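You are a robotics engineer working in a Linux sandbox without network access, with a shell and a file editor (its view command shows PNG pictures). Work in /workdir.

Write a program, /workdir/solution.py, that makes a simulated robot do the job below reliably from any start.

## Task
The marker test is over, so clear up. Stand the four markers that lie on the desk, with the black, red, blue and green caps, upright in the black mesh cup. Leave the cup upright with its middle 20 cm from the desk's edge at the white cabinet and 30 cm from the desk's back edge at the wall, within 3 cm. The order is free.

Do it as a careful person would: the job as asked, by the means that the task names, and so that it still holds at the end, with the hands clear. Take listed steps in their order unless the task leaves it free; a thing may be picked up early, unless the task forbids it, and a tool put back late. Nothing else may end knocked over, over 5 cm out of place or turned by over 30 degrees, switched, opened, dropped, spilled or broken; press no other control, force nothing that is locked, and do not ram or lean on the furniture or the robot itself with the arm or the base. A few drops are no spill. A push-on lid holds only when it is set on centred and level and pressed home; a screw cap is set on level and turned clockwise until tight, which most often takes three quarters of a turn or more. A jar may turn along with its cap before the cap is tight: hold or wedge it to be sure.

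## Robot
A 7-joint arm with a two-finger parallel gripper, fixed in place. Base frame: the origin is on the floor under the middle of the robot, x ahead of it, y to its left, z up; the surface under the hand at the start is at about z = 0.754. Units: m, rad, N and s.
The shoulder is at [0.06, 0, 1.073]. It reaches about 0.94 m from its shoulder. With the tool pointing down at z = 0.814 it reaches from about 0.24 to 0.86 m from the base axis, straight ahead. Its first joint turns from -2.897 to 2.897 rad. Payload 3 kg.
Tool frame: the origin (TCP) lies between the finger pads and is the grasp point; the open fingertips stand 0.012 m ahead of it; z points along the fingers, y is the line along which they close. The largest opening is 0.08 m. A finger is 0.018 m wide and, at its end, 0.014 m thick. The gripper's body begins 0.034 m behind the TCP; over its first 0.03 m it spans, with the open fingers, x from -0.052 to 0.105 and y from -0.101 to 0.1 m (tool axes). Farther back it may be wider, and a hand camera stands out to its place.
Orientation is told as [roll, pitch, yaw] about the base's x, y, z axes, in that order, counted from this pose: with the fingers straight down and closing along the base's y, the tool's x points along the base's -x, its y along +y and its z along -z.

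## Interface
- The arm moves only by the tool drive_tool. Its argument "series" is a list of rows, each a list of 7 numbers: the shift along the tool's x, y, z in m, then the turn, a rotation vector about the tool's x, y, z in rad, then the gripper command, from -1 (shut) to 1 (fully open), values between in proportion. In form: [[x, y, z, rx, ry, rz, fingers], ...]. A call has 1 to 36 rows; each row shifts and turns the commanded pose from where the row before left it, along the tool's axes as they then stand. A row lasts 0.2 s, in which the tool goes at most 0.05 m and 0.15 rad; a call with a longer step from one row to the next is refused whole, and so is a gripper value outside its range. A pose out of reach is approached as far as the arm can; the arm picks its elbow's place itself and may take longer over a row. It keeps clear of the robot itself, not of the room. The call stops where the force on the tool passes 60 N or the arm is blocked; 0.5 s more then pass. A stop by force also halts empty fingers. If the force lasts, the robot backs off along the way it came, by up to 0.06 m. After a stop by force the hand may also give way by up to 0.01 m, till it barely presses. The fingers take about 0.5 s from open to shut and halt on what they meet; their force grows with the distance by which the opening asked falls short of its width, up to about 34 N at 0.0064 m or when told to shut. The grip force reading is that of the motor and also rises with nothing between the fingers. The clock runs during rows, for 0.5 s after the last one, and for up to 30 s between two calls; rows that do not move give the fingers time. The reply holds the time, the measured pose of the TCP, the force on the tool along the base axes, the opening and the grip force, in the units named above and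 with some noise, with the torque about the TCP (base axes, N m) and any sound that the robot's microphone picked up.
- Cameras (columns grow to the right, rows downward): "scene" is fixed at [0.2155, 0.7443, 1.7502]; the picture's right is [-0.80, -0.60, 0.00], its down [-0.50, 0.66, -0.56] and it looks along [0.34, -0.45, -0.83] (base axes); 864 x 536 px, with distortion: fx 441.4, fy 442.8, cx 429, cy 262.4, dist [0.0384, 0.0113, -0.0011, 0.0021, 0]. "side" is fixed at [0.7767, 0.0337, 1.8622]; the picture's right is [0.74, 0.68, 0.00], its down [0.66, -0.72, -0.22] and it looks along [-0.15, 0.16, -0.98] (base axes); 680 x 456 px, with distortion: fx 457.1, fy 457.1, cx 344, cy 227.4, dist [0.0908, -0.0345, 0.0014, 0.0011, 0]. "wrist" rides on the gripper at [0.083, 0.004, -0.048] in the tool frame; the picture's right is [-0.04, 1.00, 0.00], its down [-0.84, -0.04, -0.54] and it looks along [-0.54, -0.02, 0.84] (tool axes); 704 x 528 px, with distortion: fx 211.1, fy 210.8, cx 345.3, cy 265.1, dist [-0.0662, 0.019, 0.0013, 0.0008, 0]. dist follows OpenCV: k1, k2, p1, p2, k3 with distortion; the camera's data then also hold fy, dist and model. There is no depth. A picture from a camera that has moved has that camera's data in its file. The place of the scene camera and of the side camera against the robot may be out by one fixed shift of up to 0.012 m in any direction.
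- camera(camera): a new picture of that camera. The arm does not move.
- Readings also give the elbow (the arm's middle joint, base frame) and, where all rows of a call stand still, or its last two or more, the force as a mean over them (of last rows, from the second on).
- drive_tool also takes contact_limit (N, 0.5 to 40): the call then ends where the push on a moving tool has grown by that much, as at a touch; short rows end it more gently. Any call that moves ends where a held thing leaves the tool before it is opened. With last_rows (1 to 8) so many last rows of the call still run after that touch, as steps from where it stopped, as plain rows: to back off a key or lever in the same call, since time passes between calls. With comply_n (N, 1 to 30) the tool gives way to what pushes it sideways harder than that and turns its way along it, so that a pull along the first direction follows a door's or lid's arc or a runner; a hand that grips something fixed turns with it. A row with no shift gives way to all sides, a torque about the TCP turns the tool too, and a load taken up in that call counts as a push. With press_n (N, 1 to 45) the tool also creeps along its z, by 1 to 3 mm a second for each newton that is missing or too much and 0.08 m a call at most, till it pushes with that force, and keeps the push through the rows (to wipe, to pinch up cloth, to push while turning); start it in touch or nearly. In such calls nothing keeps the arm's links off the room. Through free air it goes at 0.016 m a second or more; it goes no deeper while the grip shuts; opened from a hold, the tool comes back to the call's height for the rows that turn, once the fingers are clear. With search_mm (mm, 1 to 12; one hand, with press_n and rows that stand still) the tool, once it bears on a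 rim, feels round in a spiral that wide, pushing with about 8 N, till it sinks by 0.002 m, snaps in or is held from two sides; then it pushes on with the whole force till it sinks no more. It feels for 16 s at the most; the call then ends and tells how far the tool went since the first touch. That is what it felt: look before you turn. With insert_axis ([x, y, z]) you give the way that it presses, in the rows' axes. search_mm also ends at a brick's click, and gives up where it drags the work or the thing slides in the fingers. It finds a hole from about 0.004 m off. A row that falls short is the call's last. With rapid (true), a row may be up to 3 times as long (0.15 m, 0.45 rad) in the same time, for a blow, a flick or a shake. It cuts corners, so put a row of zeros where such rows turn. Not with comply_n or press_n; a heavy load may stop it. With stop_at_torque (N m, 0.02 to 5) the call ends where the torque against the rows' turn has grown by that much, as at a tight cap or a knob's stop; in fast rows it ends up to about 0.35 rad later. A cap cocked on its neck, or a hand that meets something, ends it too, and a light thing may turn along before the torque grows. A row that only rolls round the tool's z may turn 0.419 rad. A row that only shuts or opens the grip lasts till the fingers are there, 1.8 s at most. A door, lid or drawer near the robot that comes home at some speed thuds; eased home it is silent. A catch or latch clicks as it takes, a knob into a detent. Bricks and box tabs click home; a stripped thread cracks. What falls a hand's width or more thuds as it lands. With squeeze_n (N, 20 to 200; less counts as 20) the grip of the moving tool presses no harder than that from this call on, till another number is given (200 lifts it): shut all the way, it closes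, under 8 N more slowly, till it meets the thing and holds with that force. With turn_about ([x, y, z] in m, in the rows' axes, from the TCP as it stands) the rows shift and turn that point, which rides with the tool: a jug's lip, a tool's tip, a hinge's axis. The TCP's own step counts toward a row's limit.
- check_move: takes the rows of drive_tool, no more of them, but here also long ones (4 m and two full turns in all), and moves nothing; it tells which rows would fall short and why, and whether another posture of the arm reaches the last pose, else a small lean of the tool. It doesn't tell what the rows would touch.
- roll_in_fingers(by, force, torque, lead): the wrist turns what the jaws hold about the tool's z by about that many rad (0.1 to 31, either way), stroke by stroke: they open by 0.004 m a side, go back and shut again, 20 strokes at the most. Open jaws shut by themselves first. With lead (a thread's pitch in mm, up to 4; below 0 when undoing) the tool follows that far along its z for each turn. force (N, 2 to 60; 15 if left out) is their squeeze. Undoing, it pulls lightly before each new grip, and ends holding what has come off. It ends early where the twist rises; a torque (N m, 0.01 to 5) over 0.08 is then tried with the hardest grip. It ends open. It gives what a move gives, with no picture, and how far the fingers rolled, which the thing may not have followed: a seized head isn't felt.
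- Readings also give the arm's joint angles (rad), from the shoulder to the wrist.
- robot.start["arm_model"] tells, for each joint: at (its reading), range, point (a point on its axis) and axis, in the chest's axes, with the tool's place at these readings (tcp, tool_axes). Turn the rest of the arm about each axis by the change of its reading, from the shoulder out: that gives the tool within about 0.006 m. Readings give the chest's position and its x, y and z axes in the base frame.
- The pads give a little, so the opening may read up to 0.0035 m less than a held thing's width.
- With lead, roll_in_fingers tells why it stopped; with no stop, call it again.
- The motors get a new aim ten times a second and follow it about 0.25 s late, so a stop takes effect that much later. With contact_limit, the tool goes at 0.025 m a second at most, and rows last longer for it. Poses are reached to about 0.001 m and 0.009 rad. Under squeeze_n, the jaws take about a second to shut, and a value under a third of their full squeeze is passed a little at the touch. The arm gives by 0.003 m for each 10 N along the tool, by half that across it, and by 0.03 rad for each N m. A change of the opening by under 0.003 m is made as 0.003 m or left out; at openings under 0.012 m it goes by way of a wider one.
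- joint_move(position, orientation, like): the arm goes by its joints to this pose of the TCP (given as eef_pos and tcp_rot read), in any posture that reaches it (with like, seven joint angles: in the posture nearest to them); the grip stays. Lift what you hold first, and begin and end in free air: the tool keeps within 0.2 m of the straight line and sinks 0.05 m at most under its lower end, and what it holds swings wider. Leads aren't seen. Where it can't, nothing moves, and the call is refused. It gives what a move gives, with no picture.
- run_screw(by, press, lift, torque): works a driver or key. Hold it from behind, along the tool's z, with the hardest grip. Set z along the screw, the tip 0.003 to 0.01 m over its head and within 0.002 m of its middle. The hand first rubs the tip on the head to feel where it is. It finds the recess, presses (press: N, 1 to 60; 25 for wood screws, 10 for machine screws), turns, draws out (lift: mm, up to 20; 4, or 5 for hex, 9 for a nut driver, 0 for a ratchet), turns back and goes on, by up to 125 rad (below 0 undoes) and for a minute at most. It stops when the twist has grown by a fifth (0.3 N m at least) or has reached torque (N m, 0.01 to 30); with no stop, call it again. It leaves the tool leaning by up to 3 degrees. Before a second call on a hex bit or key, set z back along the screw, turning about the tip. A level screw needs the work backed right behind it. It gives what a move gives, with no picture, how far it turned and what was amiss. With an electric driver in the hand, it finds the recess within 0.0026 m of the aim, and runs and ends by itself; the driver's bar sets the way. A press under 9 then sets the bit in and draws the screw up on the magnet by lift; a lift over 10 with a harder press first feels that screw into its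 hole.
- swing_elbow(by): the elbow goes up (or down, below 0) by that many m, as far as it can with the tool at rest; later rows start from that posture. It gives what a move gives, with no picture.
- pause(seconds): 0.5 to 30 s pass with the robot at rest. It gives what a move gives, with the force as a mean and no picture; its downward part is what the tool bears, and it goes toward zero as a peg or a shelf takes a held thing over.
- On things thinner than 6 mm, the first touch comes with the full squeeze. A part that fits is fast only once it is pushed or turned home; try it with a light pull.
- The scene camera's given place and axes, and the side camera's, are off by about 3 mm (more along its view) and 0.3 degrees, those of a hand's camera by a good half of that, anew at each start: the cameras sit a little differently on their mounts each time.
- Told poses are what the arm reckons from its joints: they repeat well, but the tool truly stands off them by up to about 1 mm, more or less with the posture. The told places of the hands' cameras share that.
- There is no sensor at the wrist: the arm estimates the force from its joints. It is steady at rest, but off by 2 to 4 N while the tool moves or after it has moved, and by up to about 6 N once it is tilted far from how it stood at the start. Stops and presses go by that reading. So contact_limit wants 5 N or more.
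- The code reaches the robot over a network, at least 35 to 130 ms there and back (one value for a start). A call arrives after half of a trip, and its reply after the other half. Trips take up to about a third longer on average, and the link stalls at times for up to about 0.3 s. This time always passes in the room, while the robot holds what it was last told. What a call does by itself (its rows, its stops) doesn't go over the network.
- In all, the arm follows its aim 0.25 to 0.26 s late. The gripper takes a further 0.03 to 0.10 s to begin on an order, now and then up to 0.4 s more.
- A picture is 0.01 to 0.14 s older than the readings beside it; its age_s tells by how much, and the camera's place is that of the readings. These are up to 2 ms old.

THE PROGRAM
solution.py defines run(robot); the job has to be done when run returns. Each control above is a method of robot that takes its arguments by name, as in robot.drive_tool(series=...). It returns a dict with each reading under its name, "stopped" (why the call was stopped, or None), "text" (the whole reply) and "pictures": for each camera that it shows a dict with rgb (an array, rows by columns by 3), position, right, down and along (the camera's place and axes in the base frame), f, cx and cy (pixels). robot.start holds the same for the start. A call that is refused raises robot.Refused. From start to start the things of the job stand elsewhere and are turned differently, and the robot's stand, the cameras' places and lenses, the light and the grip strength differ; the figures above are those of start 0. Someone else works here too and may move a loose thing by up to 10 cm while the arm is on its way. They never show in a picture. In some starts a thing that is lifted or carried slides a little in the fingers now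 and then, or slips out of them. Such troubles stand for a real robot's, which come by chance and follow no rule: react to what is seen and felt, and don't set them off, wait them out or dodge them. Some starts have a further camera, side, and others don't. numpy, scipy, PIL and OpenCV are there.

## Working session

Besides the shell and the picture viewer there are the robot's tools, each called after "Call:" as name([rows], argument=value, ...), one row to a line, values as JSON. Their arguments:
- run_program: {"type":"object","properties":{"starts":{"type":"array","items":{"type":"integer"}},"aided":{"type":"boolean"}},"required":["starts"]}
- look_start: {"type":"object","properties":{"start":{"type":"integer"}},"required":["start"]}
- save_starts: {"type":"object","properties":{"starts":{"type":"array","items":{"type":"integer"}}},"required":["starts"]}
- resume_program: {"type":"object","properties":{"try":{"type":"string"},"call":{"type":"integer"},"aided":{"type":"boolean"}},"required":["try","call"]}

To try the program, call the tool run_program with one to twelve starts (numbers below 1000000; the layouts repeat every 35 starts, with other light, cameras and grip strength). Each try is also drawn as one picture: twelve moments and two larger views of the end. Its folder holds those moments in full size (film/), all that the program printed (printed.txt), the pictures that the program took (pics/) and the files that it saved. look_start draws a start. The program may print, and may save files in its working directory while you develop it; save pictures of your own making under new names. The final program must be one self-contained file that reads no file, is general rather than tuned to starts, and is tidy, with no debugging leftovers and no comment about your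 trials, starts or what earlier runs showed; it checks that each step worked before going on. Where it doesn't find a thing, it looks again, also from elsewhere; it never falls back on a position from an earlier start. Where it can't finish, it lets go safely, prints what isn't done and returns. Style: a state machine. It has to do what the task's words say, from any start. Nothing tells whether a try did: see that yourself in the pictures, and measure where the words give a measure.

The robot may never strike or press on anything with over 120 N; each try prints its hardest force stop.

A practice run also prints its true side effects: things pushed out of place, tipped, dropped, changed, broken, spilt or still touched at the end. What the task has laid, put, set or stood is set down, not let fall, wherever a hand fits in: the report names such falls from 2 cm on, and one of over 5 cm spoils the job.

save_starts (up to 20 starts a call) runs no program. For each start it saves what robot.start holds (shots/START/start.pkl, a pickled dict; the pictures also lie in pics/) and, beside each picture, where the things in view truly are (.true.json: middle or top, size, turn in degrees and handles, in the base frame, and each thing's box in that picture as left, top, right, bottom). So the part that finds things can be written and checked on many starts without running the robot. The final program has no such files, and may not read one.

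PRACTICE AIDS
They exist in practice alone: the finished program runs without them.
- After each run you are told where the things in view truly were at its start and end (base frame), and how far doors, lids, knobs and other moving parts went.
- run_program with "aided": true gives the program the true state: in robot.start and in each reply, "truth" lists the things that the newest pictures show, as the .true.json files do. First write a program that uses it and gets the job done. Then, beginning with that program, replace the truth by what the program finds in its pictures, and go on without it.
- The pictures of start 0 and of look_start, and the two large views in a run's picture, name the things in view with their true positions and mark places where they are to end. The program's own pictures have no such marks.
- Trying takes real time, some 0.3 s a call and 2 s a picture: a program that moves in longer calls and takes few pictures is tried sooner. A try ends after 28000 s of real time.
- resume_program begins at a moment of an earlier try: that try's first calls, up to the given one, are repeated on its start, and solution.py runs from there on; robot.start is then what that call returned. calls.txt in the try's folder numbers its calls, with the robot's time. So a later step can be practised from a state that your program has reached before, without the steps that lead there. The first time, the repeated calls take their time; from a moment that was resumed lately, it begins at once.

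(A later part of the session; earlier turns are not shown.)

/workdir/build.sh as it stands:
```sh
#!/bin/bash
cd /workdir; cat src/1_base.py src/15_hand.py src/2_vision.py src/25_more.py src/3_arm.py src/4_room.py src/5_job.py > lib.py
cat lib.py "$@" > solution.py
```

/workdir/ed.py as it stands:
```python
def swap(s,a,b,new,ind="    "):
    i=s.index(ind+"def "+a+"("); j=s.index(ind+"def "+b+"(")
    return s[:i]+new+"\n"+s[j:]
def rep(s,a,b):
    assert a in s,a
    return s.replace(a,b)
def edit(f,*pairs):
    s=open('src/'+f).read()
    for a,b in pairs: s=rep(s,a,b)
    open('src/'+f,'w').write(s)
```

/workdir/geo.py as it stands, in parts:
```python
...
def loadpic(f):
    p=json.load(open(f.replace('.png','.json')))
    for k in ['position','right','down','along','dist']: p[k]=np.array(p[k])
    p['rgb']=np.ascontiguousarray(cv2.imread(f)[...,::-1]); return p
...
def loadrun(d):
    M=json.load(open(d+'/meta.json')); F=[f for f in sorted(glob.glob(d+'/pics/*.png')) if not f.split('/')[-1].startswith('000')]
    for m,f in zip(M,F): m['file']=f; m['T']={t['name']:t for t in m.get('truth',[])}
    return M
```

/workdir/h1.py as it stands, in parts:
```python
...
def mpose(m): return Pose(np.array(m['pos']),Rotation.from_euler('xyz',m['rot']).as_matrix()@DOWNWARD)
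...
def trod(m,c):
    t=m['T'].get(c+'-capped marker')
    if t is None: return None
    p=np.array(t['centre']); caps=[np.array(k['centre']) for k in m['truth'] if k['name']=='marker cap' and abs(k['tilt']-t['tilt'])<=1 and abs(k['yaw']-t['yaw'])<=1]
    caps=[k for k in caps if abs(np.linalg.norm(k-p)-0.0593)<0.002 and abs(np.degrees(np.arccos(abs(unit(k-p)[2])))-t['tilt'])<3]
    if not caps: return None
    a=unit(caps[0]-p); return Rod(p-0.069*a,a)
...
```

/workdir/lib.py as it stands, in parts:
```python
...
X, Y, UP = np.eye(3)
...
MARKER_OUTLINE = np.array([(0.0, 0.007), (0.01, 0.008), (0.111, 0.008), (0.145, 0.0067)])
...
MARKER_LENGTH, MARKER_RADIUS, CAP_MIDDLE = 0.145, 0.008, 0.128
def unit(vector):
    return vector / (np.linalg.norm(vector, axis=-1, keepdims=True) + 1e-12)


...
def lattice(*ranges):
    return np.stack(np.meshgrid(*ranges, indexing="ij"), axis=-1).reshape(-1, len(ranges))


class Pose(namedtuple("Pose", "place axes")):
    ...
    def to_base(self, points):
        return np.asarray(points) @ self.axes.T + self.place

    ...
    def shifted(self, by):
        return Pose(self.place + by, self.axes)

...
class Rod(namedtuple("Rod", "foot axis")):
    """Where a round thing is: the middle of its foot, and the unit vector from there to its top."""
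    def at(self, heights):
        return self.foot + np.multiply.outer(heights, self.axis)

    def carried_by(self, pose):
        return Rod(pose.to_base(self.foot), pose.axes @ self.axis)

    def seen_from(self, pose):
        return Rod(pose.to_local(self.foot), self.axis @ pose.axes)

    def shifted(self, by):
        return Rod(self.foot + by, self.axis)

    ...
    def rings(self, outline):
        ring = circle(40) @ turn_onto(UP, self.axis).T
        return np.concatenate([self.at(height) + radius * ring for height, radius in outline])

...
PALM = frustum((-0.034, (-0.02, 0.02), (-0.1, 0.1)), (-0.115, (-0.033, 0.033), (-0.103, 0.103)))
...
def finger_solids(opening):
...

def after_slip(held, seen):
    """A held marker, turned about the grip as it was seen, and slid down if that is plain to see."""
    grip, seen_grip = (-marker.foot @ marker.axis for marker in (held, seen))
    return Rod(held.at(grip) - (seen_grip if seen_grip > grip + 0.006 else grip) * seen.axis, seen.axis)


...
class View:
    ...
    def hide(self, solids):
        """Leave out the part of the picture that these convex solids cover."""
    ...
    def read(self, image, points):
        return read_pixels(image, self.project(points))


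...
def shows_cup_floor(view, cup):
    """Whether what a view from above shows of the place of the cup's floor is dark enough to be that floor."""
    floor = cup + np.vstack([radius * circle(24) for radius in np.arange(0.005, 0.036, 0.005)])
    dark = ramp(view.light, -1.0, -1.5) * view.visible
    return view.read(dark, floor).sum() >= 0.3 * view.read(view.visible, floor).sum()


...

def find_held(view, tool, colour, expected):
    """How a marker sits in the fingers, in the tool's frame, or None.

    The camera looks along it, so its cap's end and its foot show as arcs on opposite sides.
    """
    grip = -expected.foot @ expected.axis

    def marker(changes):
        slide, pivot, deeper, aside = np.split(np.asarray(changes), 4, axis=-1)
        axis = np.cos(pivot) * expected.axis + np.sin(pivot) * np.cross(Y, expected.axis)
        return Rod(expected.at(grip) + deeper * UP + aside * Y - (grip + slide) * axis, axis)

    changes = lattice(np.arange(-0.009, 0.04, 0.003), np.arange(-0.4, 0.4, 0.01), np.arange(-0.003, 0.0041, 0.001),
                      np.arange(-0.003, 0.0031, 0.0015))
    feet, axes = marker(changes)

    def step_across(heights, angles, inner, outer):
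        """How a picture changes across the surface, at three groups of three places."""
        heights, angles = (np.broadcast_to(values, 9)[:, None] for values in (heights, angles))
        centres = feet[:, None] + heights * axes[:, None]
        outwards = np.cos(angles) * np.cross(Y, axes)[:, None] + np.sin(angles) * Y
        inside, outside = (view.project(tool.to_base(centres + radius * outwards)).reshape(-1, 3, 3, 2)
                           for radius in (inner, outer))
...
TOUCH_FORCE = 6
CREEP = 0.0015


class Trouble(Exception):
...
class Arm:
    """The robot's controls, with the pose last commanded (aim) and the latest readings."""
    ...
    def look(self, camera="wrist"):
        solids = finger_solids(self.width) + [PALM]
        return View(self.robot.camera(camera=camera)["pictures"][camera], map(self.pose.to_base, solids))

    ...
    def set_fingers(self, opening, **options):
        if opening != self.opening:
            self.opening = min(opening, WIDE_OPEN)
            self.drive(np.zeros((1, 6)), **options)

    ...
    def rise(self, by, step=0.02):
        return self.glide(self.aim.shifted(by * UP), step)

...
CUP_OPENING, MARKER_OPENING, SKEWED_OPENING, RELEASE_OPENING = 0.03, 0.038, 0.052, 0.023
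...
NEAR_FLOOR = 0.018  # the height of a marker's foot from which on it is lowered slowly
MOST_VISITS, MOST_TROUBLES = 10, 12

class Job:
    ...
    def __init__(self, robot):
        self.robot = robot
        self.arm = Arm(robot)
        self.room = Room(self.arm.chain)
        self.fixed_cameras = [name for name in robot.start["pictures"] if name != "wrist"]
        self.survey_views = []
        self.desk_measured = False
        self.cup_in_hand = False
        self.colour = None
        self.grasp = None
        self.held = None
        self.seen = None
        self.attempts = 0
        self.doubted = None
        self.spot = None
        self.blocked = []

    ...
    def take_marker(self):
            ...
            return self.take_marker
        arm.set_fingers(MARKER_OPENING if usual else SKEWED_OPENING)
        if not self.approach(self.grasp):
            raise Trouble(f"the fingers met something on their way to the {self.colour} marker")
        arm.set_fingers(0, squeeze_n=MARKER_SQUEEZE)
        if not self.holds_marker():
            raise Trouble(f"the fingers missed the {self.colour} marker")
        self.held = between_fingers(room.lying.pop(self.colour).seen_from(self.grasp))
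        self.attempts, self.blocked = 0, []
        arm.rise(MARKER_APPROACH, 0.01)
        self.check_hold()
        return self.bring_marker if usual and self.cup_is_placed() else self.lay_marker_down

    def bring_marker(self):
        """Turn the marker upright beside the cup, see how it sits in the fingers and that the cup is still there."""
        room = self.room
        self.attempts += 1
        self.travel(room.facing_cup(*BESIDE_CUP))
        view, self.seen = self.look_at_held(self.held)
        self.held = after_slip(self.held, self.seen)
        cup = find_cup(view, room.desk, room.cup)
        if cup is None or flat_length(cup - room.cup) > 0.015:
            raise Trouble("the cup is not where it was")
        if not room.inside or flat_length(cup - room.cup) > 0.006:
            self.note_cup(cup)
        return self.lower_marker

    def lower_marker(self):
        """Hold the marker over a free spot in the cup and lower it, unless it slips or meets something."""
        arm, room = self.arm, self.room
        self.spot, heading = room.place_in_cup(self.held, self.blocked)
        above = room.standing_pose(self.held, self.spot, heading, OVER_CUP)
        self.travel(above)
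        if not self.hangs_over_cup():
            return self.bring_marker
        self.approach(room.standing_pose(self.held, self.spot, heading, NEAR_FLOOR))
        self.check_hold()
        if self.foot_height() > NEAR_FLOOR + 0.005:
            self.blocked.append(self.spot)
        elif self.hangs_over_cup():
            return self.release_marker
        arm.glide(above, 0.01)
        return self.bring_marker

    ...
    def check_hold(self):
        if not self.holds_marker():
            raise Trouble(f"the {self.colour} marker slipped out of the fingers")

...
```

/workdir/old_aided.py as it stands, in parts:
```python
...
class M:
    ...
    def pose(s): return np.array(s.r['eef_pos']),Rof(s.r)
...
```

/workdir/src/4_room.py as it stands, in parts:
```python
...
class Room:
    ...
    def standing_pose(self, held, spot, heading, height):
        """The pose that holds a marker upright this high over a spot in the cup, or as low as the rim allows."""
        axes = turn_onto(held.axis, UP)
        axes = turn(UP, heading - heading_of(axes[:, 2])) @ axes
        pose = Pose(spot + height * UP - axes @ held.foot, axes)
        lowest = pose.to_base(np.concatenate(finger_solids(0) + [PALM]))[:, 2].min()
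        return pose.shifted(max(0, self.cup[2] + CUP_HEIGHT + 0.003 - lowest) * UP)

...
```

View /workdir/v/s125b.png

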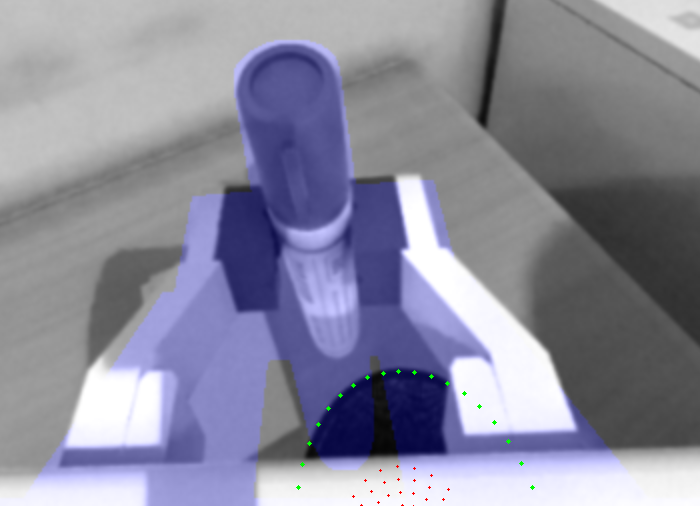

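```bash
cd /workdir && cp solution.py final_v1.py && python - <<'E'
from ed import *
edit('25_more.py',
('''

def find_held(view, tool, colour, expected):
    """How a marker sits in the fingers, in the tool's frame, or None.
''','''

# Ways in which a held marker may differ from what is expected: slid down, pivoted, deeper and aside.
SHIFTS = lattice(np.linspace(-0.009, 0.009, 13), [0], np.linspace(-0.009, 0.009, 19), np.linspace(-0.007, 0.007, 15))
SLIPS = lattice(np.linspace(-0.009, 0.039, 33), np.linspace(-0.4, 0.4, 81), np.linspace(-0.003, 0.003, 7), [0])


def find_held(view, tool, colour, expected, changes):
    """Where a marker shows in the fingers, in the tool's frame, or None.
'''),
('''    changes = lattice(np.arange(-0.009, 0.04, 0.003), np.arange(-0.4, 0.4, 0.01), np.arange(-0.003, 0.0041, 0.001),
                      np.arange(-0.003, 0.0031, 0.0015))
''',''),
('''    def marker(changes):
        slide, pivot, deeper, aside = np.split(np.asarray(changes), 4, axis=-1)''','''    def marker(change):
        slide, pivot, deeper, aside = np.split(change, 4, axis=-1)'''))
edit('2_vision.py',("    return view.read(dark, floor).sum() >= 0.3 * view.read(view.visible, floor).sum()",
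"    shown = view.read(view.visible, floor).mean()\n    return shown < 0.1 or view.read(dark, floor).mean() > 0.3 * shown"))
edit('3_arm.py',("solids = finger_solids(self.width) + [PALM]","solids = finger_solids(self.width) + [PALM + MOUNT_PLAY * UP]"),
("CREEP = 0.0015\n","CREEP = 0.0015\nMOUNT_PLAY = 0.004  # how far the hand's camera may sit from its told place\n"))
edit('5_job.py',
("        self.seen = None\n","        self.sight_error = np.zeros(3)\n"),
("""        self.attempts, self.blocked = 0, []
""","""        self.attempts, self.blocked = 0, []
        self.measure_sight_error()
"""),
("""        view, self.seen = self.look_at_held(self.held)
        self.held = after_slip(self.held, self.seen)
""","""        view, seen = self.look_at_held()
        if self.cap_shift(view, seen) > PLAIN_SLIP:
            self.held = seen
"""),
("MOST_VISITS, MOST","PLAIN_SLIP = 0.03  # the angle by which a held marker's cap has to move in the picture to count as slipped\nMOST_VISITS, MOST"))
s=open('src/5_job.py').read()
s=swap(s,'look_at_held','foot_height','''    def measure_sight_error(self):
        """While the gripped marker still lies level on the desk, note how far off the hand's camera sees it."""
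        seen = find_held(self.arm.look(), self.arm.pose, self.colour, self.held, SHIFTS)
        if seen is not None:
            self.sight_error = seen.at(MARKER_LENGTH) - self.held.at(MARKER_LENGTH)

    def look_at_held(self):
        """The hand camera's view with the held marker left out, and how that marker sits in the fingers."""
        self.check_hold()
        view, expected = self.arm.look(), self.held.shifted(self.sight_error)
        seen = find_held(view, self.arm.pose, self.colour, expected, SLIPS) or expected
        view.hide([seen.carried_by(self.arm.pose).rings(MARKER_OUTLINE)])
        return view, seen.shifted(-self.sight_error)

    def cap_shift(self, view, seen):
        """The angle at the camera between the held marker's cap as it is seen and as it is expected."""
        tips = [marker.at(MARKER_LENGTH) - MARKER_RADIUS * np.cross(Y, marker.axis) for marker in (self.held, seen)]
        before, now = unit(self.arm.pose.to_base(tips) - view.eye)
        return np.linalg.norm(now - before)

    def hangs_over_cup(self):
        """Whether the marker still sits in the fingers as it did, and the cup is below it."""
        view, seen = self.look_at_held()
        steady = self.cap_shift(view, seen) < PLAIN_SLIP * (self.attempts + 0.5)
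        return steady and shows_cup_floor(view, self.room.cup)
''')
open('src/5_job.py','w').write(s)
s=open('src/15_hand.py').read(); s=s[:s.index('\n\ndef after_slip')]; open('src/15_hand.py','w').write(s)
E
tail -5 src/15_hand.py; ./build.sh src/dev.py; python -c "import solution"; awk 'length>119' lib.py; cat k1.py
```

```text
def between_fingers(marker):
    """Where a marker ends up once the closing fingers have centred it and turned it along their pads."""
    grip, axis = -marker.foot @ marker.axis, unit(marker.axis * [1, 0, 1])
    return Rod(marker.at(grip) * [1, 0, 1] - grip * axis, axis)
from h1 import *
import pickle,mont,os
from multiprocessing import Pool
if 'OUT' in os.environ: MARKER_OUTLINE[:]=eval(os.environ['OUT'])
def cases(pre):
    C=[]
    for d in sorted(sum([glob.glob('runs/'+a+'*') for a in pre],[])):
        try: M=geo.loadrun(d)
        except Exception: continue
        for m in M:
            if not m['held'] or m['width']<0.011 or not m['tag'].startswith(os.environ.get('ST','bring')): continue
            c=m['tag'].split(':')[1]; t=trod(m,c)
            if t is None: continue
            C.append((m,c,t.seen_from(mpose(m))))
    return C
NOM=np.array([np.cos(.26),0,-np.sin(.26)]); NOM=Rod(np.array([0,0,0.007])-0.098*NOM,NOM)
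def do(a):
    m,c,t=a; rng=np.random.default_rng(m['n']); p=rng.uniform(-1,1)*float(os.environ.get('P',0)); ax=turn(Y,p)@NOM.axis; r=find_held(mview(m),mpose(m),c,Rod(np.array([0,0,0.007])-(0.098-0.04*abs(p)*rng.random())*ax,ax))
    return r
def draw(m,rods):
    p=geo.loadpic(m['file']); im=cv2.convertScaleAbs(p['rgb'][...,::-1],alpha=1.8); P=mpose(m)
    for r,col in rods:
        if r is None: continue
        for h,rad in MARKER_OUTLINE[[0,2,3]]:
            for u in geo.project(p,r.carried_by(P).rings([(h,rad)]))[::2]: cv2.circle(im,tuple(u.astype(int)),1,col,-1)
    return im[:,202:502]
if __name__=='__main__':
    C=cases(sys.argv[1:])
    with Pool(2) as p: R=p.map(do,C)
    E=np.array([np.nan if r is None else np.degrees(np.arctan2(r.axis[2],r.axis[0])-np.arctan2(t.axis[2],t.axis[0])) for r,(m,c,t) in zip(R,C)])
    print(len(E),'none',np.isnan(E).sum(),np.nanpercentile(E,[0,5,50,95,100]))
    bad=[i for i in range(len(E)) if not abs(E[i])<3]
    print('grip err',np.nanpercentile([np.nan if r is None else 1000*(t.foot@t.axis-r.foot@r.axis) for r,(m,c,t) in zip(R,C)],[0,5,50,95,100]),'foot z err',np.nanpercentile([np.nan if r is None else 1000*(r.foot-t.foot)@np.cross(t.axis,Y) for r,(m,c,t) in zip(R,C)],[0,5,50,95,100]))
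    for i in bad[:8]: print(C[i][0]['file'][5:],C[i][0]['tag'],E[i].round(1))
    if bad: mont.mont([draw(C[i][0],[(C[i][2],(0,255,0)),(R[i],(0,0,255))]) for i in bad[::len(bad)//10+1]],5,300,'v/a.png')
```

Call:
run_program(starts=[125,57,56,128,129,130,131,132], aided=true)

```text
start 125: the program ran to its end; ended at 293 s after 191 calls; force stops 0; side effects: none; picture: runs/020_start125/film.png
truly, at the start (base frame, m): mesh pen cup middle [0.73, 0.466, 0.808], turned 104.0 degrees; wooden desk top [0.478, 0.716, 0.758], turned -83.0 degrees; black-capped marker middle [0.255, 0.741, 0.766], turned -83.0 degrees; red-capped marker middle [0.345, 0.832, 0.766], turned -83.0 degrees; blue-capped marker middle [0.239, 0.538, 0.766], turned -83.0 degrees; green-capped marker middle [0.297, 0.645, 0.766], turned -83.0 degrees; blank sheet middle [0.628, -0.008, 0.864], its own corners [[0.463, 0.069, 0.867], [0.501, -0.137, 0.864], [0.793, -0.085, 0.864], [0.756, 0.122, 0.867]], 100% lying open
truly, at the end (base frame, m): mesh pen cup middle [0.488, 0.504, 0.808], turned 102.0 degrees; wooden desk top [0.478, 0.716, 0.758], turned -83.0 degrees; black-capped marker middle [0.478, 0.527, 0.831], turned 74.0 degrees; red-capped marker middle [0.471, 0.49, 0.831], turned 111.0 degrees; blue-capped marker middle [0.503, 0.524, 0.831], turned 73.0 degrees; green-capped marker middle [0.496, 0.481, 0.831], turned 63.0 degrees; marker cap middle [0.477, 0.528, 0.89], turned 74.0 degrees; marker cap middle [0.47, 0.489, 0.89], turned 111.0 degrees; marker cap middle [0.502, 0.525, 0.89], turned 73.0 degrees; marker cap middle [0.496, 0.482, 0.89], turned 63.0 degrees; folded paper middle [0.61, 0.579, 0.759], its own corners [[0.543, 0.608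, 0.758], [0.551, 0.537, 0.76], [0.675, 0.548, 0.76], [0.665, 0.625, 0.758]], 39% lying open
Done: the four markers stand in the cup, and the cup is in its place.

start 57: the program ran to its end; ended at 260 s after 173 calls; force stops 0; side effects: none; picture: runs/020_start57/film.png
truly, at the start (base frame, m): mesh pen cup middle [0.919, 0.087, 0.792], turned 143.0 degrees; wooden desk top [0.682, 0.337, 0.742], turned -87.0 degrees; black-capped marker middle [0.461, 0.374, 0.749], turned -87.0 degrees; red-capped marker middle [0.556, 0.46, 0.749], turned -87.0 degrees; blue-capped marker middle [0.433, 0.172, 0.749], turned -87.0 degrees; green-capped marker middle [0.497, 0.276, 0.749], turned -87.0 degrees
truly, at the end (base frame, m): mesh pen cup middle [0.681, 0.112, 0.792], turned 136.0 degrees; wooden desk top [0.682, 0.337, 0.742], turned -87.0 degrees; black-capped marker middle [0.695, 0.135, 0.814], turned 39.0 degrees; red-capped marker middle [0.66, 0.118, 0.814], turned 34.0 degrees; blue-capped marker middle [0.707, 0.116, 0.814], turned 35.0 degrees; green-capped marker middle [0.671, 0.096, 0.814], turned 34.0 degrees; marker cap middle [0.66, 0.118, 0.874], turned 34.0 degrees; marker cap middle [0.694, 0.136, 0.873], turned 39.0 degrees; marker cap middle [0.671, 0.097, 0.873], turned 34.0 degrees; marker cap middle [0.707, 0.117, 0.873], turned 35.0 degrees; folded paper middle [0.806, 0.193, 0.742], its own corners [[0.74, 0.225, 0.742], [0.745, 0.154, 0.743], [0.869, 0.159, 0.743], [0.864, 0.235, 0.742]], 39% lying open
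Done: the four markers stand in the cup, and the cup is in its place.

start 56: the program ran to its end; ended at 249 s after 161 calls; force stops 0; side effects: none; picture: runs/020_start56/film.png
truly, at the start (base frame, m): mesh pen cup middle [0.627, -0.022, 0.811], turned -148.0 degrees; wooden desk top [0.671, 0.322, 0.76], turned -88.0 degrees; black-capped marker middle [0.451, 0.363, 0.768], turned -88.0 degrees; red-capped marker middle [0.547, 0.447, 0.768], turned -88.0 degrees; blue-capped marker middle [0.419, 0.161, 0.768], turned -88.0 degrees; green-capped marker middle [0.485, 0.264, 0.768], turned -88.0 degrees; marker cap middle [0.426, 0.262, 0.769], turned -88.0 degrees; marker cap middle [0.36, 0.159, 0.769], turned -88.0 degrees; marker cap middle [0.392, 0.36, 0.769], turned -88.0 degrees; marker cap middle [0.488, 0.444, 0.769], turned -88.0 degrees
truly, at the end (base frame, m): mesh pen cup middle [0.672, 0.103, 0.811], turned -149.0 degrees; wooden desk top [0.671, 0.322, 0.76], turned -88.0 degrees; black-capped marker middle [0.679, 0.128, 0.833], turned 34.0 degrees; red-capped marker middle [0.645, 0.111, 0.833], turned 33.0 degrees; blue-capped marker middle [0.695, 0.107, 0.833], turned 34.0 degrees; green-capped marker middle [0.658, 0.085, 0.833], turned 34.0 degrees; marker cap middle [0.645, 0.111, 0.892], turned 33.0 degrees; marker cap middle [0.679, 0.129, 0.892], turned 34.0 degrees; marker cap middle [0.658, 0.086, 0.892], turned 34.0 degrees; marker cap middle [0.694, 0.108, 0.892], turned 34.0 degrees; folded paper middle [0.792, 0.175, 0.761], its own corners [[0.727, 0.208, 0.76], [0.731, 0.137, 0.762], [0.855, 0.139, 0.762], [0.851, 0.216, 0.76]], 39% lying open
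Done: the four markers stand in the cup, and the cup is in its place.

start 128: the program ran to its end; ended at 263 s after 170 calls; force stops 0; side effects: none; picture: runs/020_start128/film.png
truly, at the start (base frame, m): mesh pen cup middle [0.089, -0.704, 0.797], turned 44.0 degrees; wooden desk top [0.379, -0.654, 0.746], turned -179.0 degrees; black-capped marker middle [0.424, -0.434, 0.754], turned -179.0 degrees; red-capped marker middle [0.506, -0.532, 0.754], turned -179.0 degrees; blue-capped marker middle [0.223, -0.4, 0.754], turned -179.0 degrees; green-capped marker middle [0.324, -0.467, 0.754], turned -179.0 degrees; marker cap middle [0.221, -0.34, 0.755], turned -179.0 degrees; marker cap middle [0.323, -0.408, 0.755], turned -179.0 degrees; marker cap middle [0.422, -0.375, 0.755], turned -179.0 degrees
truly, at the end (base frame, m): mesh pen cup middle [0.159, -0.65, 0.797], turned 41.0 degrees; wooden desk top [0.379, -0.654, 0.746], turned -179.0 degrees; black-capped marker middle [0.184, -0.661, 0.819], turned -68.0 degrees; red-capped marker middle [0.165, -0.627, 0.819], turned -62.0 degrees; blue-capped marker middle [0.164, -0.674, 0.819], turned -64.0 degrees; green-capped marker middle [0.146, -0.635, 0.819], turned -58.0 degrees; marker cap middle [0.165, -0.627, 0.878], turned -62.0 degrees; marker cap middle [0.185, -0.661, 0.878], turned -68.0 degrees; marker cap middle [0.147, -0.635, 0.878], turned -58.0 degrees; marker cap middle [0.165, -0.674, 0.878], turned -64.0 degrees; folded paper middle [0.231, -0.773, 0.747], its own corners [[0.265, -0.709, 0.746], [0.194, -0.711, 0.748], [0.194, -0.835, 0.748], [0.271, -0.832, 0.746]], 39% lying open
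Done: the four markers stand in the cup, and the cup is in its place.

start 129: the program ran to its end; ended at 242 s after 160 calls; force stops 0; side effects: none; picture: runs/020_start129/film.png
truly, at the start (base frame, m): mesh pen cup middle [0.837, -0.092, 0.808], turned 133.0 degrees; wooden desk top [0.694, 0.288, 0.757], turned -91.0 degrees; black-capped marker middle [0.477, 0.344, 0.765], turned -91.0 degrees; red-capped marker middle [0.579, 0.421, 0.765], turned -91.0 degrees; blue-capped marker middle [0.432, 0.145, 0.765], turned -91.0 degrees; green-capped marker middle [0.504, 0.243, 0.765], turned -91.0 degrees; marker cap middle [0.445, 0.244, 0.766], turned -91.0 degrees; marker cap middle [0.373, 0.146, 0.766], turned -91.0 degrees; marker cap middle [0.418, 0.345, 0.766], turned -91.0 degrees; marker cap middle [0.519, 0.423, 0.766], turned -91.0 degrees
truly, at the end (base frame, m): mesh pen cup middle [0.676, 0.071, 0.808], turned 132.0 degrees; wooden desk top [0.694, 0.288, 0.757], turned -91.0 degrees; black-capped marker middle [0.685, 0.097, 0.83], turned 30.0 degrees; red-capped marker middle [0.651, 0.074, 0.83], turned 26.0 degrees; blue-capped marker middle [0.699, 0.074, 0.83], turned 28.0 degrees; green-capped marker middle [0.664, 0.051, 0.83], turned 39.0 degrees; marker cap middle [0.65, 0.074, 0.889], turned 26.0 degrees; marker cap middle [0.684, 0.098, 0.889], turned 30.0 degrees; marker cap middle [0.663, 0.051, 0.889], turned 39.0 degrees; marker cap middle [0.698, 0.074, 0.889], turned 28.0 degrees; folded paper middle [0.805, 0.134, 0.758], its own corners [[0.743, 0.172, 0.757], [0.741, 0.1, 0.759], [0.865, 0.095, 0.759], [0.867, 0.171, 0.757]], 39% lying open
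Done: the four markers stand in the cup, and the cup is in its place.

start 130: the program ran to its end; ended at 253 s after 165 calls; force stops 0; side effects: none; picture: runs/020_start130/film.png
truly, at the start (base frame, m): mesh pen cup middle [0.873, -0.031, 0.804], turned -76.0 degrees; wooden desk top [0.718, 0.259, 0.753], turned -95.0 degrees; black-capped marker middle [0.505, 0.329, 0.761], turned -95.0 degrees; red-capped marker middle [0.612, 0.399, 0.761], turned -95.0 degrees; blue-capped marker middle [0.446, 0.134, 0.761], turned -95.0 degrees; green-capped marker middle [0.525, 0.227, 0.761], turned -95.0 degrees
truly, at the end (base frame, m): mesh pen cup middle [0.685, 0.043, 0.804], turned -76.0 degrees; wooden desk top [0.718, 0.259, 0.753], turned -95.0 degrees; black-capped marker middle [0.692, 0.067, 0.826], turned 21.0 degrees; red-capped marker middle [0.661, 0.056, 0.826], turned 62.0 degrees; blue-capped marker middle [0.706, 0.049, 0.826], turned 28.0 degrees; green-capped marker middle [0.669, 0.028, 0.826], turned 28.0 degrees; marker cap middle [0.66, 0.056, 0.885], turned 62.0 degrees; marker cap middle [0.692, 0.068, 0.885], turned 21.0 degrees; marker cap middle [0.668, 0.029, 0.885], turned 28.0 degrees; marker cap middle [0.705, 0.05, 0.885], turned 28.0 degrees; folded paper middle [0.818, 0.097, 0.754], its own corners [[0.758, 0.139, 0.753], [0.752, 0.068, 0.755], [0.875, 0.053, 0.755], [0.882, 0.13, 0.753]], 39% lying open
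Done: the four markers stand in the cup, and the cup is in its place.

start 131: the program ran to its end; ended at 244 s after 165 calls; force stops 0; side effects: none; picture: runs/020_start131/film.png
truly, at the start (base frame, m): mesh pen cup middle [0.711, -0.103, 0.797], turned 135.0 degrees; wooden desk top [0.736, 0.248, 0.746], turned -95.0 degrees; black-capped marker middle [0.523, 0.318, 0.754], turned -95.0 degrees; red-capped marker middle [0.63, 0.389, 0.754], turned -95.0 degrees; blue-capped marker middle [0.465, 0.123, 0.754], turned -95.0 degrees; green-capped marker middle [0.544, 0.216, 0.754], turned -95.0 degrees; marker cap middle [0.406, 0.128, 0.755], turned -95.0 degrees
truly, at the end (base frame, m): mesh pen cup middle [0.707, 0.033, 0.797], turned 138.0 degrees; wooden desk top [0.736, 0.248, 0.746], turned -95.0 degrees; black-capped marker middle [0.72, 0.051, 0.819], turned 38.0 degrees; red-capped marker middle [0.681, 0.036, 0.819], turned 37.0 degrees; blue-capped marker middle [0.73, 0.03, 0.819], turned 35.0 degrees; green-capped marker middle [0.694, 0.011, 0.819], turned 52.0 degrees; marker cap middle [0.68, 0.037, 0.878], turned 37.0 degrees; marker cap middle [0.72, 0.052, 0.878], turned 38.0 degrees; marker cap middle [0.693, 0.012, 0.878], turned 52.0 degrees; marker cap middle [0.73, 0.031, 0.878], turned 35.0 degrees; folded paper middle [0.836, 0.087, 0.747], its own corners [[0.777, 0.129, 0.746], [0.771, 0.058, 0.748], [0.894, 0.043, 0.748], [0.9, 0.12, 0.746]], 39% lying open
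Done: the four markers stand in the cup, and the cup is in its place.

start 132: the program ran to its end; ended at 261 s after 165 calls; force stops 0; side effects: none; picture: runs/020_start132/film.png
truly, at the start (base frame, m): mesh pen cup middle [0.801, 0.117, 0.798], turned 39.0 degrees; wooden desk top [0.697, 0.36, 0.747], turned -90.0 degrees; black-capped marker middle [0.478, 0.408, 0.755], turned -90.0 degrees; red-capped marker middle [0.577, 0.489, 0.755], turned -90.0 degrees; blue-capped marker middle [0.439, 0.208, 0.755], turned -90.0 degrees; green-capped marker middle [0.508, 0.309, 0.755], turned -90.0 degrees; marker cap middle [0.38, 0.208, 0.756], turned -90.0 degrees
truly, at the end (base frame, m): mesh pen cup middle [0.681, 0.146, 0.798], turned 38.0 degrees; wooden desk top [0.697, 0.36, 0.747], turned -90.0 degrees; black-capped marker middle [0.655, 0.145, 0.82], turned 43.0 degrees; red-capped marker middle [0.703, 0.125, 0.82], turned 154.0 degrees; blue-capped marker middle [0.702, 0.15, 0.82], turned 37.0 degrees; green-capped marker middle [0.682, 0.153, 0.812], turned 54.0 degrees; marker cap middle [0.654, 0.145, 0.879], turned 43.0 degrees; marker cap middle [0.702, 0.151, 0.879], turned 37.0 degrees; marker cap middle [0.685, 0.186, 0.861], turned 54.0 degrees; marker cap middle [0.702, 0.124, 0.879], turned 154.0 degrees; folded paper middle [0.812, 0.209, 0.748], its own corners [[0.749, 0.245, 0.747], [0.75, 0.174, 0.749], [0.874, 0.172, 0.749], [0.873, 0.249, 0.747]], 39% lying open
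Done: the four markers stand in the cup, and the cup is in its place.
```

```bash
cd /workdir && export OMP_NUM_THREADS=1 OPENBLAS_NUM_THREADS=1; python ev.py 020; cat > k3.py <<'E'
from h1 import *
import re
for d in sorted(sum([glob.glob('runs/'+a+'*') for a in sys.argv[1:]],[])):
    M=[m for m in geo.loadrun(d) if m['held']]; L=[l for l in open(d+'/log.txt') if 'find_held' in l]; o=[]
    for m,l in zip(M,L):
        st,c=m['tag'].split(':'); t=trod(m,c); v=re.findall(r'-?\d+\.\d*',l)
        if not v: o.append('NONE'); continue
        v=np.array(v,float); s=Rod(v[:3],v[3:]); h=Rod(*map(np.array,m['held']))
        if st=='take_marker': e=s.at(.145)-h.at(.145); o.append('| '+c[:3]+' %.0f,%.0f,%.0f'%tuple(1000*e)); continue
        if t is None: o.append('?'); continue
        t=t.seen_from(mpose(m)); s=s.shifted(-e); eye=np.array(geo.loadpic(m['file'])['position'])
        tips=unit(mpose(m).to_base([k.at(.145)-.008*np.cross(Y,k.axis) for k in(h,s)])-eye)
        o.append('%.0f/%.0f'%(np.degrees(s.axis[2]-t.axis[2]),1000*np.linalg.norm(tips[0]-tips[1])))
    print(d[-8:],*o)
E
python k3.py 020; awk '/STATE take_marker green/,/STATE take_marker black/' runs/020_start132/log.txt | cut -c1-170 | sed -n 8,34p
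```

```text
020_start125 S C M M M choose take_marker lay_marker_down take_stock inspect_cup M F | err 10 tilts [0, 0, 0, 0] red- moved 0.130 @take_stock:red red slid [[12.0, 23.0], [-28.0, 15.0]]
020_start128 S C M M M choose take_marker bring_marker lower_marker bring_marker lower_marker release_marker inspect_cup F | err 2 tilts [0, 0, 0, 0] black slid [[-28.0, 16.0], [-28.0, 19.0]]
020_start129 S C M M M M F | err 5 tilts [0, 0, 0, 0] red slid [[-29.0, 16.0], [-32.0, 17.0]]
020_start130 S choose take_cup take_cup take_cup carry_cup M M M M F | err 4 tilts [0, 0, 0, 0] mesh moved 0.067 @take_cup:None mesh moved 0.016 @take_cup:None green slid [[-28.0, 15.0], [-28.0, 13.0]]
020_start131 S choose take_cup take_cup take_cup carry_cup M M M M F | err 3 tilts [0, 0, 0, 0] mesh moved 0.059 @take_cup:None blue slid [[-26.0, 15.0], [-27.0, 17.0]] green slid [[-26.0, 15.0], [-30.0, 15.0]] black slid [[-25.0, 15.0], [-27.0, 18.0]]
020_start132 S C M M M M F | err 8 tilts [0, 0, 0, 34] blue slid [[-27.0, 15.0], [-28.0, 13.0]] green slid [[-26.0, 14.0], [-27.0, 13.0]] black slid [[-24.0, 14.0], [-25.0, 12.0]] red slid [[-27.0, 15.0], [-27.0, 16.0]]
020_start56 S C M M M M F | err 4 tilts [0, 0, 0, 0]
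020_start57 S C C M M M M F | err 5 tilts [0, 0, 0, 0] black slid [[-26.0, 15.0], [-26.0, 17.0]]
start125 | blu 2,-0,6 0/5 1/0 0/4 | gre 1,-0,7 1/2 1/3 0/3 | bla 0,-1,8 0/1 9/7 6/6 NONE | red 1,-0,5 1/5 2/6 6/8
start128 | blu 0,-1,0 1/11 3/11 2/19 | gre 0,-1,0 1/4 3/7 1/6 | bla -2,-2,3 1/43 7/16 9/11 | red -1,-1,1 0/7 1/7 3/47 1/42 2/2 2/3
start129 | blu 2,-0,-1 1/7 0/8 1/6 | gre 0,-0,-0 0/4 2/7 3/7 | bla 3,-0,-2 2/8 1/9 3/16 | red 0,-0,2 1/4 1/22 2/16
start130 | blu 2,0,-0 -0/8 2/15 1/16 | gre 0,0,2 0/12 1/12 1/27 | bla 2,1,2 1/8 3/6 2/9 | red 1,1,1 1/12 1/2 2/11
start131 | blu 1,1,-1 0/6 4/8 4/12 | gre -3,0,3 2/11 2/23 1/6 | bla 1,1,1 2/53 8/8 7/9 | red 1,1,-2 1/5 2/1 3/11
start132 | blu 0,1,2 1/8 1/4 1/7 | gre -0,1,1 0/3 1/5 1/5 | bla 3,1,2 2/9 1/13 0/10 | red -0,1,3 0/7 2/6 1/1
_start56 | blu 2,0,-1 0/5 1/10 1/11 | gre 1,0,0 0/2 1/2 1/6 | bla 5,-0,-1 1/12 1/12 1/13 | red 1,0,0 1/14 1/16 2/23
_start57 | blu -1,-4,1 1/3 2/5 1/7 | gre -1,-4,1 1/2 1/5 3/6 | bla 4,-4,-0 1/8 5/17 6/11 | red 1,-4,-1 0/14 7/16 5/13
  67 PIC wrist []
     find_marker ['green'] [0.5786 0.3086 0.7552] [-1.     -0.0042  0.    ] 
  68 drive 106.7 [0.479, 0.3076, 0.762] F [0.5, 1.9, -0.8] w 0.0369 0.1 q [0.84, 0.54, -0.25, 2.37, -0.6, 0.05, 1.22] {'contact_limit': 6} 
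  69 drive 108.5 [0.4789, 0.3075, 0.7621] F [0.5, 1.9, -0.8] w 0.0151 20.0 q [0.84, 0.54, -0.25, 2.37, -0.6, 0.05, 1.23] {'squeeze_n': 22} 
  70 PIC wrist []
     find_held ['green'] [-0.0946  0.0012  0.0344] [ 0.9653  0.     -0.2612] 
  71 drive 110.3 [0.4781, 0.3074, 0.8076] F [0.6, 1.3, -1.0] w 0.0151 19.5 q [0.78, 0.4, -0.18, 2.41, -0.56, 0.15, 1.16]  
STATE bring_marker green cup [0.6817 0.1409 0.7472] cpu 6.1
  72 joint 112.3 [0.534, 0.3091, 0.8478] F [0.3, 2.1, 0.0] w 0.0151 20.0 q [0.83, 0.42, -0.18, 2.16, -0.7, 0.64, 0.42]  
  73 joint 113.9 [0.5896, 0.3111, 0.8877] F [1.6, 1.6, -2.2] w 0.0151 20.2 q [0.88, 0.54, -0.17, 1.9, -0.96, 1.05, -0.2]  
  74 joint 115.5 [0.6456, 0.3137, 0.9278] F [2.1, 2.9, -2.6] w 0.0151 19.5 q [0.96, 0.74, -0.22, 1.64, -1.18, 1.39, -0.81]  
  75 PIC wrist [('green', [0.649, 0.31, 0.897], 0)]
     find_held ['green'] [-0.0953  0.0013  0.0344] [ 0.9672  0.     -0.2542] 
     find_cup [] [0.6824 0.1407 0.7472] 
STATE lower_marker green cup [0.6817 0.1409 0.7472] cpu 6.5
  76 joint 117.5 [0.6453, 0.3136, 0.9676] F [1.3, 3.0, -2.3] w 0.0151 19.6 q [0.96, 0.66, -0.22, 1.66, -1.18, 1.41, -0.86]  
  77 joint 119.0 [0.6663, 0.1266, 1.0621] F [1.8, 3.4, -2.7] w 0.0151 19.6 q [0.64, 0.24, -0.16, 2.05, -1.44, 1.25, -0.89]  
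  78 joint 119.9 [0.6662, 0.1265, 1.0224] F [1.4, 2.8, -1.6] w 0.0151 19.6 q [0.63, 0.31, -0.16, 2.05, -1.46, 1.24, -0.82]  
  79 PIC wrist [('green', [0.67, 0.123, 0.992], 0)]
     find_held ['green'] [-0.0959  0.0015  0.0338] [ 0.9689  0.     -0.2473] 
  80 drive 128.2 [0.6662, 0.127, 0.8659] F [1.7, 1.5, -0.6] w 0.0151 19.8 q [0.62, 0.64, -0.15, 1.97, -1.51, 1.2, -0.56] {'contact_limit': 6} 
  81 PIC wrist [('green', [0.67, 0.123, 0.836], 0)]
     find_held ['green'] [-0.0953  0.0014  0.0344] [ 0.9673  0.     -0.2534] 
STATE release_marker green cup [0.6817 0.1409 0.7472] cpu 7.7
  82 drive 129.6 [0.6661, 0.1279, 0.8636] F [1.4, 2.1, -1.0] w 0.0151 19.7 q [0.62, 0.64, -0.15, 1.97, -1.5, 1.2, -0.56] {'contact_limit': 6} 
  83 drive 130.9 [0.6661, 0.127, 0.864] F [1.2, 2.5, -1.5] w 0.019 0.1 q [0.62, 0.64, -0.15, 1.97, -1.51, 1.2, -0.56]  
  84 drive 132.3 [0.6661, 0.127, 0.8641] F [1.3, 2.4, -1.6] w 0.0231 0.0 q [0.62, 0.64, -0.15, 1.97, -1.51, 1.2, -0.56]  
```

```bash
cd /workdir && cat > src/exp_release.py <<'E'


def run(robot):
    arm = Arm(robot); arm.opening = 0
    def pic(tag):
        r = robot.camera(camera="wrist")
        print(tag, arm.width, [(t["name"][:5], t.get("centre"), t.get("tilt"), t.get("yaw")) for t in r["truth"] if "capped" in t["name"] and t["centre"][2] > 0.8])
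    arm.set_fingers(RELEASE_OPENING); pic("open")
    arm.rise(0.09, 0.006)
E
./build.sh src/exp_release.py
```

```text
(no output)
```

Call:
resume_program(try="014_start56", call=51, aided=true)

```text
start 56: the program ran to its end; ended at 87 s after 3 calls; force stops 0; side effects: none; picture: runs/021_start56/film.png
truly, at the start (base frame, m): mesh pen cup middle [0.627, -0.022, 0.811], turned -148.0 degrees; wooden desk top [0.671, 0.322, 0.76], turned -88.0 degrees; black-capped marker middle [0.451, 0.363, 0.768], turned -88.0 degrees; red-capped marker middle [0.547, 0.447, 0.768], turned -88.0 degrees; blue-capped marker middle [0.419, 0.161, 0.768], turned -88.0 degrees; green-capped marker middle [0.485, 0.264, 0.768], turned -88.0 degrees; marker cap middle [0.426, 0.262, 0.769], turned -88.0 degrees; marker cap middle [0.36, 0.159, 0.769], turned -88.0 degrees; marker cap middle [0.392, 0.36, 0.769], turned -88.0 degrees; marker cap middle [0.488, 0.444, 0.769], turned -88.0 degrees
truly, at the end (base frame, m): mesh pen cup middle [0.672, 0.104, 0.811], turned -152.0 degrees; wooden desk top [0.671, 0.322, 0.76], turned -88.0 degrees; black-capped marker middle [0.451, 0.363, 0.768], turned -88.0 degrees; red-capped marker middle [0.547, 0.447, 0.768], turned -88.0 degrees; blue-capped marker middle [0.662, 0.109, 0.826], turned 158.0 degrees; green-capped marker middle [0.485, 0.264, 0.768], turned -88.0 degrees; marker cap middle [0.632, 0.094, 0.875], turned 158.0 degrees; folded paper middle [0.792, 0.175, 0.761], its own corners [[0.727, 0.208, 0.76], [0.731, 0.137, 0.762], [0.855, 0.139, 0.762], [0.851, 0.216, 0.76]], 39% lying open; marker cap middle [0.426, 0.262, 0.769], turned -88.0 degrees; marker cap middle [0.488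, 0.444, 0.769], turned -88.0 degrees; marker cap middle [0.392, 0.36, 0.769], turned -88.0 degrees
open 0.023 [('blue-', [0.662, 0.098, 0.827], 31, 88.0)]
```

Call:
resume_program(try="020_start132", call=82, aided=true)

```text
start 132: the program ran to its end; ended at 134 s after 3 calls; force stops 0; side effects: none; picture: runs/022_start132/film.png
truly, at the start (base frame, m): mesh pen cup middle [0.801, 0.117, 0.798], turned 39.0 degrees; wooden desk top [0.697, 0.36, 0.747], turned -90.0 degrees; black-capped marker middle [0.478, 0.408, 0.755], turned -90.0 degrees; red-capped marker middle [0.577, 0.489, 0.755], turned -90.0 degrees; blue-capped marker middle [0.439, 0.208, 0.755], turned -90.0 degrees; green-capped marker middle [0.508, 0.309, 0.755], turned -90.0 degrees; marker cap middle [0.38, 0.208, 0.756], turned -90.0 degrees
truly, at the end (base frame, m): mesh pen cup middle [0.681, 0.145, 0.798], turned 38.0 degrees; wooden desk top [0.697, 0.36, 0.747], turned -90.0 degrees; black-capped marker middle [0.478, 0.408, 0.755], turned -90.0 degrees; red-capped marker middle [0.577, 0.489, 0.755], turned -90.0 degrees; blue-capped marker middle [0.703, 0.15, 0.82], turned 37.0 degrees; green-capped marker middle [0.683, 0.152, 0.812], turned 54.0 degrees; marker cap middle [0.702, 0.15, 0.879], turned 37.0 degrees; marker cap middle [0.685, 0.186, 0.861], turned 54.0 degrees; folded paper middle [0.812, 0.209, 0.748], its own corners [[0.749, 0.245, 0.747], [0.75, 0.174, 0.749], [0.874, 0.172, 0.749], [0.873, 0.249, 0.747]], 39% lying open; marker cap middle [0.418, 0.408, 0.756], turned -90.0 degrees; marker cap middle [0.518, 0.489, 0.756], turned -90.0 degrees
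open 0.0231 [('blue-', [0.703, 0.15, 0.82], 0, 37.0), ('green', [0.66, 0.133, 0.82], 11, 37.0)]
```

```bash
cd /workdir && sed -i 's/^    arm.set_fingers(RELEASE_OPENING); pic("open")/    arm.rise(-0.002); pic("low"); arm.set_fingers(arm.width + 0.0035); pic("eased"); arm.set_fingers(RELEASE_OPENING)/' src/exp_release.py && ./build.sh src/exp_release.py && tail -4 solution.py
```

```text
        r = robot.camera(camera="wrist")
        print(tag, arm.width, [(t["name"][:5], t.get("centre"), t.get("tilt"), t.get("yaw")) for t in r["truth"] if "capped" in t["name"] and t["centre"][2] > 0.8])
    arm.rise(-0.002); pic("low"); arm.set_fingers(arm.width + 0.0035); pic("eased"); arm.set_fingers(RELEASE_OPENING)
    arm.rise(0.09, 0.006)
```

Call:
resume_program(try="014_start56", call=51, aided=true)

```text
start 56: the program ran to its end; ended at 89 s after 6 calls; force stops 0; side effects: none; picture: runs/023_start56/film.png
truly, at the start (base frame, m): mesh pen cup middle [0.627, -0.022, 0.811], turned -148.0 degrees; wooden desk top [0.671, 0.322, 0.76], turned -88.0 degrees; black-capped marker middle [0.451, 0.363, 0.768], turned -88.0 degrees; red-capped marker middle [0.547, 0.447, 0.768], turned -88.0 degrees; blue-capped marker middle [0.419, 0.161, 0.768], turned -88.0 degrees; green-capped marker middle [0.485, 0.264, 0.768], turned -88.0 degrees; marker cap middle [0.426, 0.262, 0.769], turned -88.0 degrees; marker cap middle [0.36, 0.159, 0.769], turned -88.0 degrees; marker cap middle [0.392, 0.36, 0.769], turned -88.0 degrees; marker cap middle [0.488, 0.444, 0.769], turned -88.0 degrees
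truly, at the end (base frame, m): mesh pen cup middle [0.672, 0.104, 0.811], turned -152.0 degrees; wooden desk top [0.671, 0.322, 0.76], turned -88.0 degrees; black-capped marker middle [0.451, 0.363, 0.768], turned -88.0 degrees; red-capped marker middle [0.547, 0.447, 0.768], turned -88.0 degrees; blue-capped marker middle [0.695, 0.107, 0.833], turned 34.0 degrees; green-capped marker middle [0.485, 0.264, 0.768], turned -88.0 degrees; marker cap middle [0.695, 0.108, 0.892], turned 34.0 degrees; folded paper middle [0.792, 0.175, 0.761], its own corners [[0.727, 0.208, 0.76], [0.731, 0.137, 0.762], [0.855, 0.139, 0.762], [0.851, 0.216, 0.76]], 39% lying open; marker cap middle [0.426, 0.262, 0.769], turned -88.0 degrees; marker cap middle [0.488, 0.444, 0.769], turned -88.0 degrees; marker cap middle [0.392, 0.36, 0.769], turned -88.0 degrees
low 0.015 [('blue-', [0.695, 0.107, 0.843], 0, 34.0)]
eased 0.0211 [('blue-', [0.696, 0.107, 0.833], 0, 34.0)]
```

Call:
resume_program(try="020_start132", call=82, aided=true)

```text
start 132: the program ran to its end; ended at 137 s after 6 calls; force stops 0; side effects: none; picture: runs/024_start132/film.png
truly, at the start (base frame, m): mesh pen cup middle [0.801, 0.117, 0.798], turned 39.0 degrees; wooden desk top [0.697, 0.36, 0.747], turned -90.0 degrees; black-capped marker middle [0.478, 0.408, 0.755], turned -90.0 degrees; red-capped marker middle [0.577, 0.489, 0.755], turned -90.0 degrees; blue-capped marker middle [0.439, 0.208, 0.755], turned -90.0 degrees; green-capped marker middle [0.508, 0.309, 0.755], turned -90.0 degrees; marker cap middle [0.38, 0.208, 0.756], turned -90.0 degrees
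truly, at the end (base frame, m): mesh pen cup middle [0.681, 0.145, 0.798], turned 38.0 degrees; wooden desk top [0.697, 0.36, 0.747], turned -90.0 degrees; black-capped marker middle [0.478, 0.408, 0.755], turned -90.0 degrees; red-capped marker middle [0.577, 0.489, 0.755], turned -90.0 degrees; blue-capped marker middle [0.703, 0.15, 0.82], turned 37.0 degrees; green-capped marker middle [0.67, 0.124, 0.82], turned 37.0 degrees; marker cap middle [0.669, 0.124, 0.879], turned 37.0 degrees; marker cap middle [0.702, 0.15, 0.879], turned 37.0 degrees; folded paper middle [0.812, 0.209, 0.748], its own corners [[0.749, 0.245, 0.747], [0.75, 0.174, 0.749], [0.874, 0.172, 0.749], [0.873, 0.249, 0.747]], 39% lying open; marker cap middle [0.418, 0.408, 0.756], turned -90.0 degrees; marker cap middle [0.518, 0.489, 0.756], turned -90.0 degrees
low 0.0151 [('blue-', [0.703, 0.15, 0.82], 0, 37.0), ('green', [0.67, 0.124, 0.832], 0, 37.0)]
eased 0.019 [('blue-', [0.703, 0.15, 0.82], 0, 37.0), ('green', [0.67, 0.124, 0.82], 0, 37.0)]
```

```bash
cd /workdir && python - <<'E'
from ed import *
edit('4_room.py',("CUP_HEIGHT + 0.003 - lowest","CUP_HEIGHT + 0.0015 - lowest"))
E
./build.sh && python -c "import solution" && awk 'length>119' solution.py | wc -l; grep -n -i -E "truth|open\(|debug|start [0-9]|trial|after_slip|self\.seen" solution.py; tail -3 solution.py; md5sum solution.py; cp solution.py final_v2.py
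```

```text
0

def run(robot):
    Job(robot).run()
6ad264cd4ff964b94fad6647c339dcc4  solution.py
```

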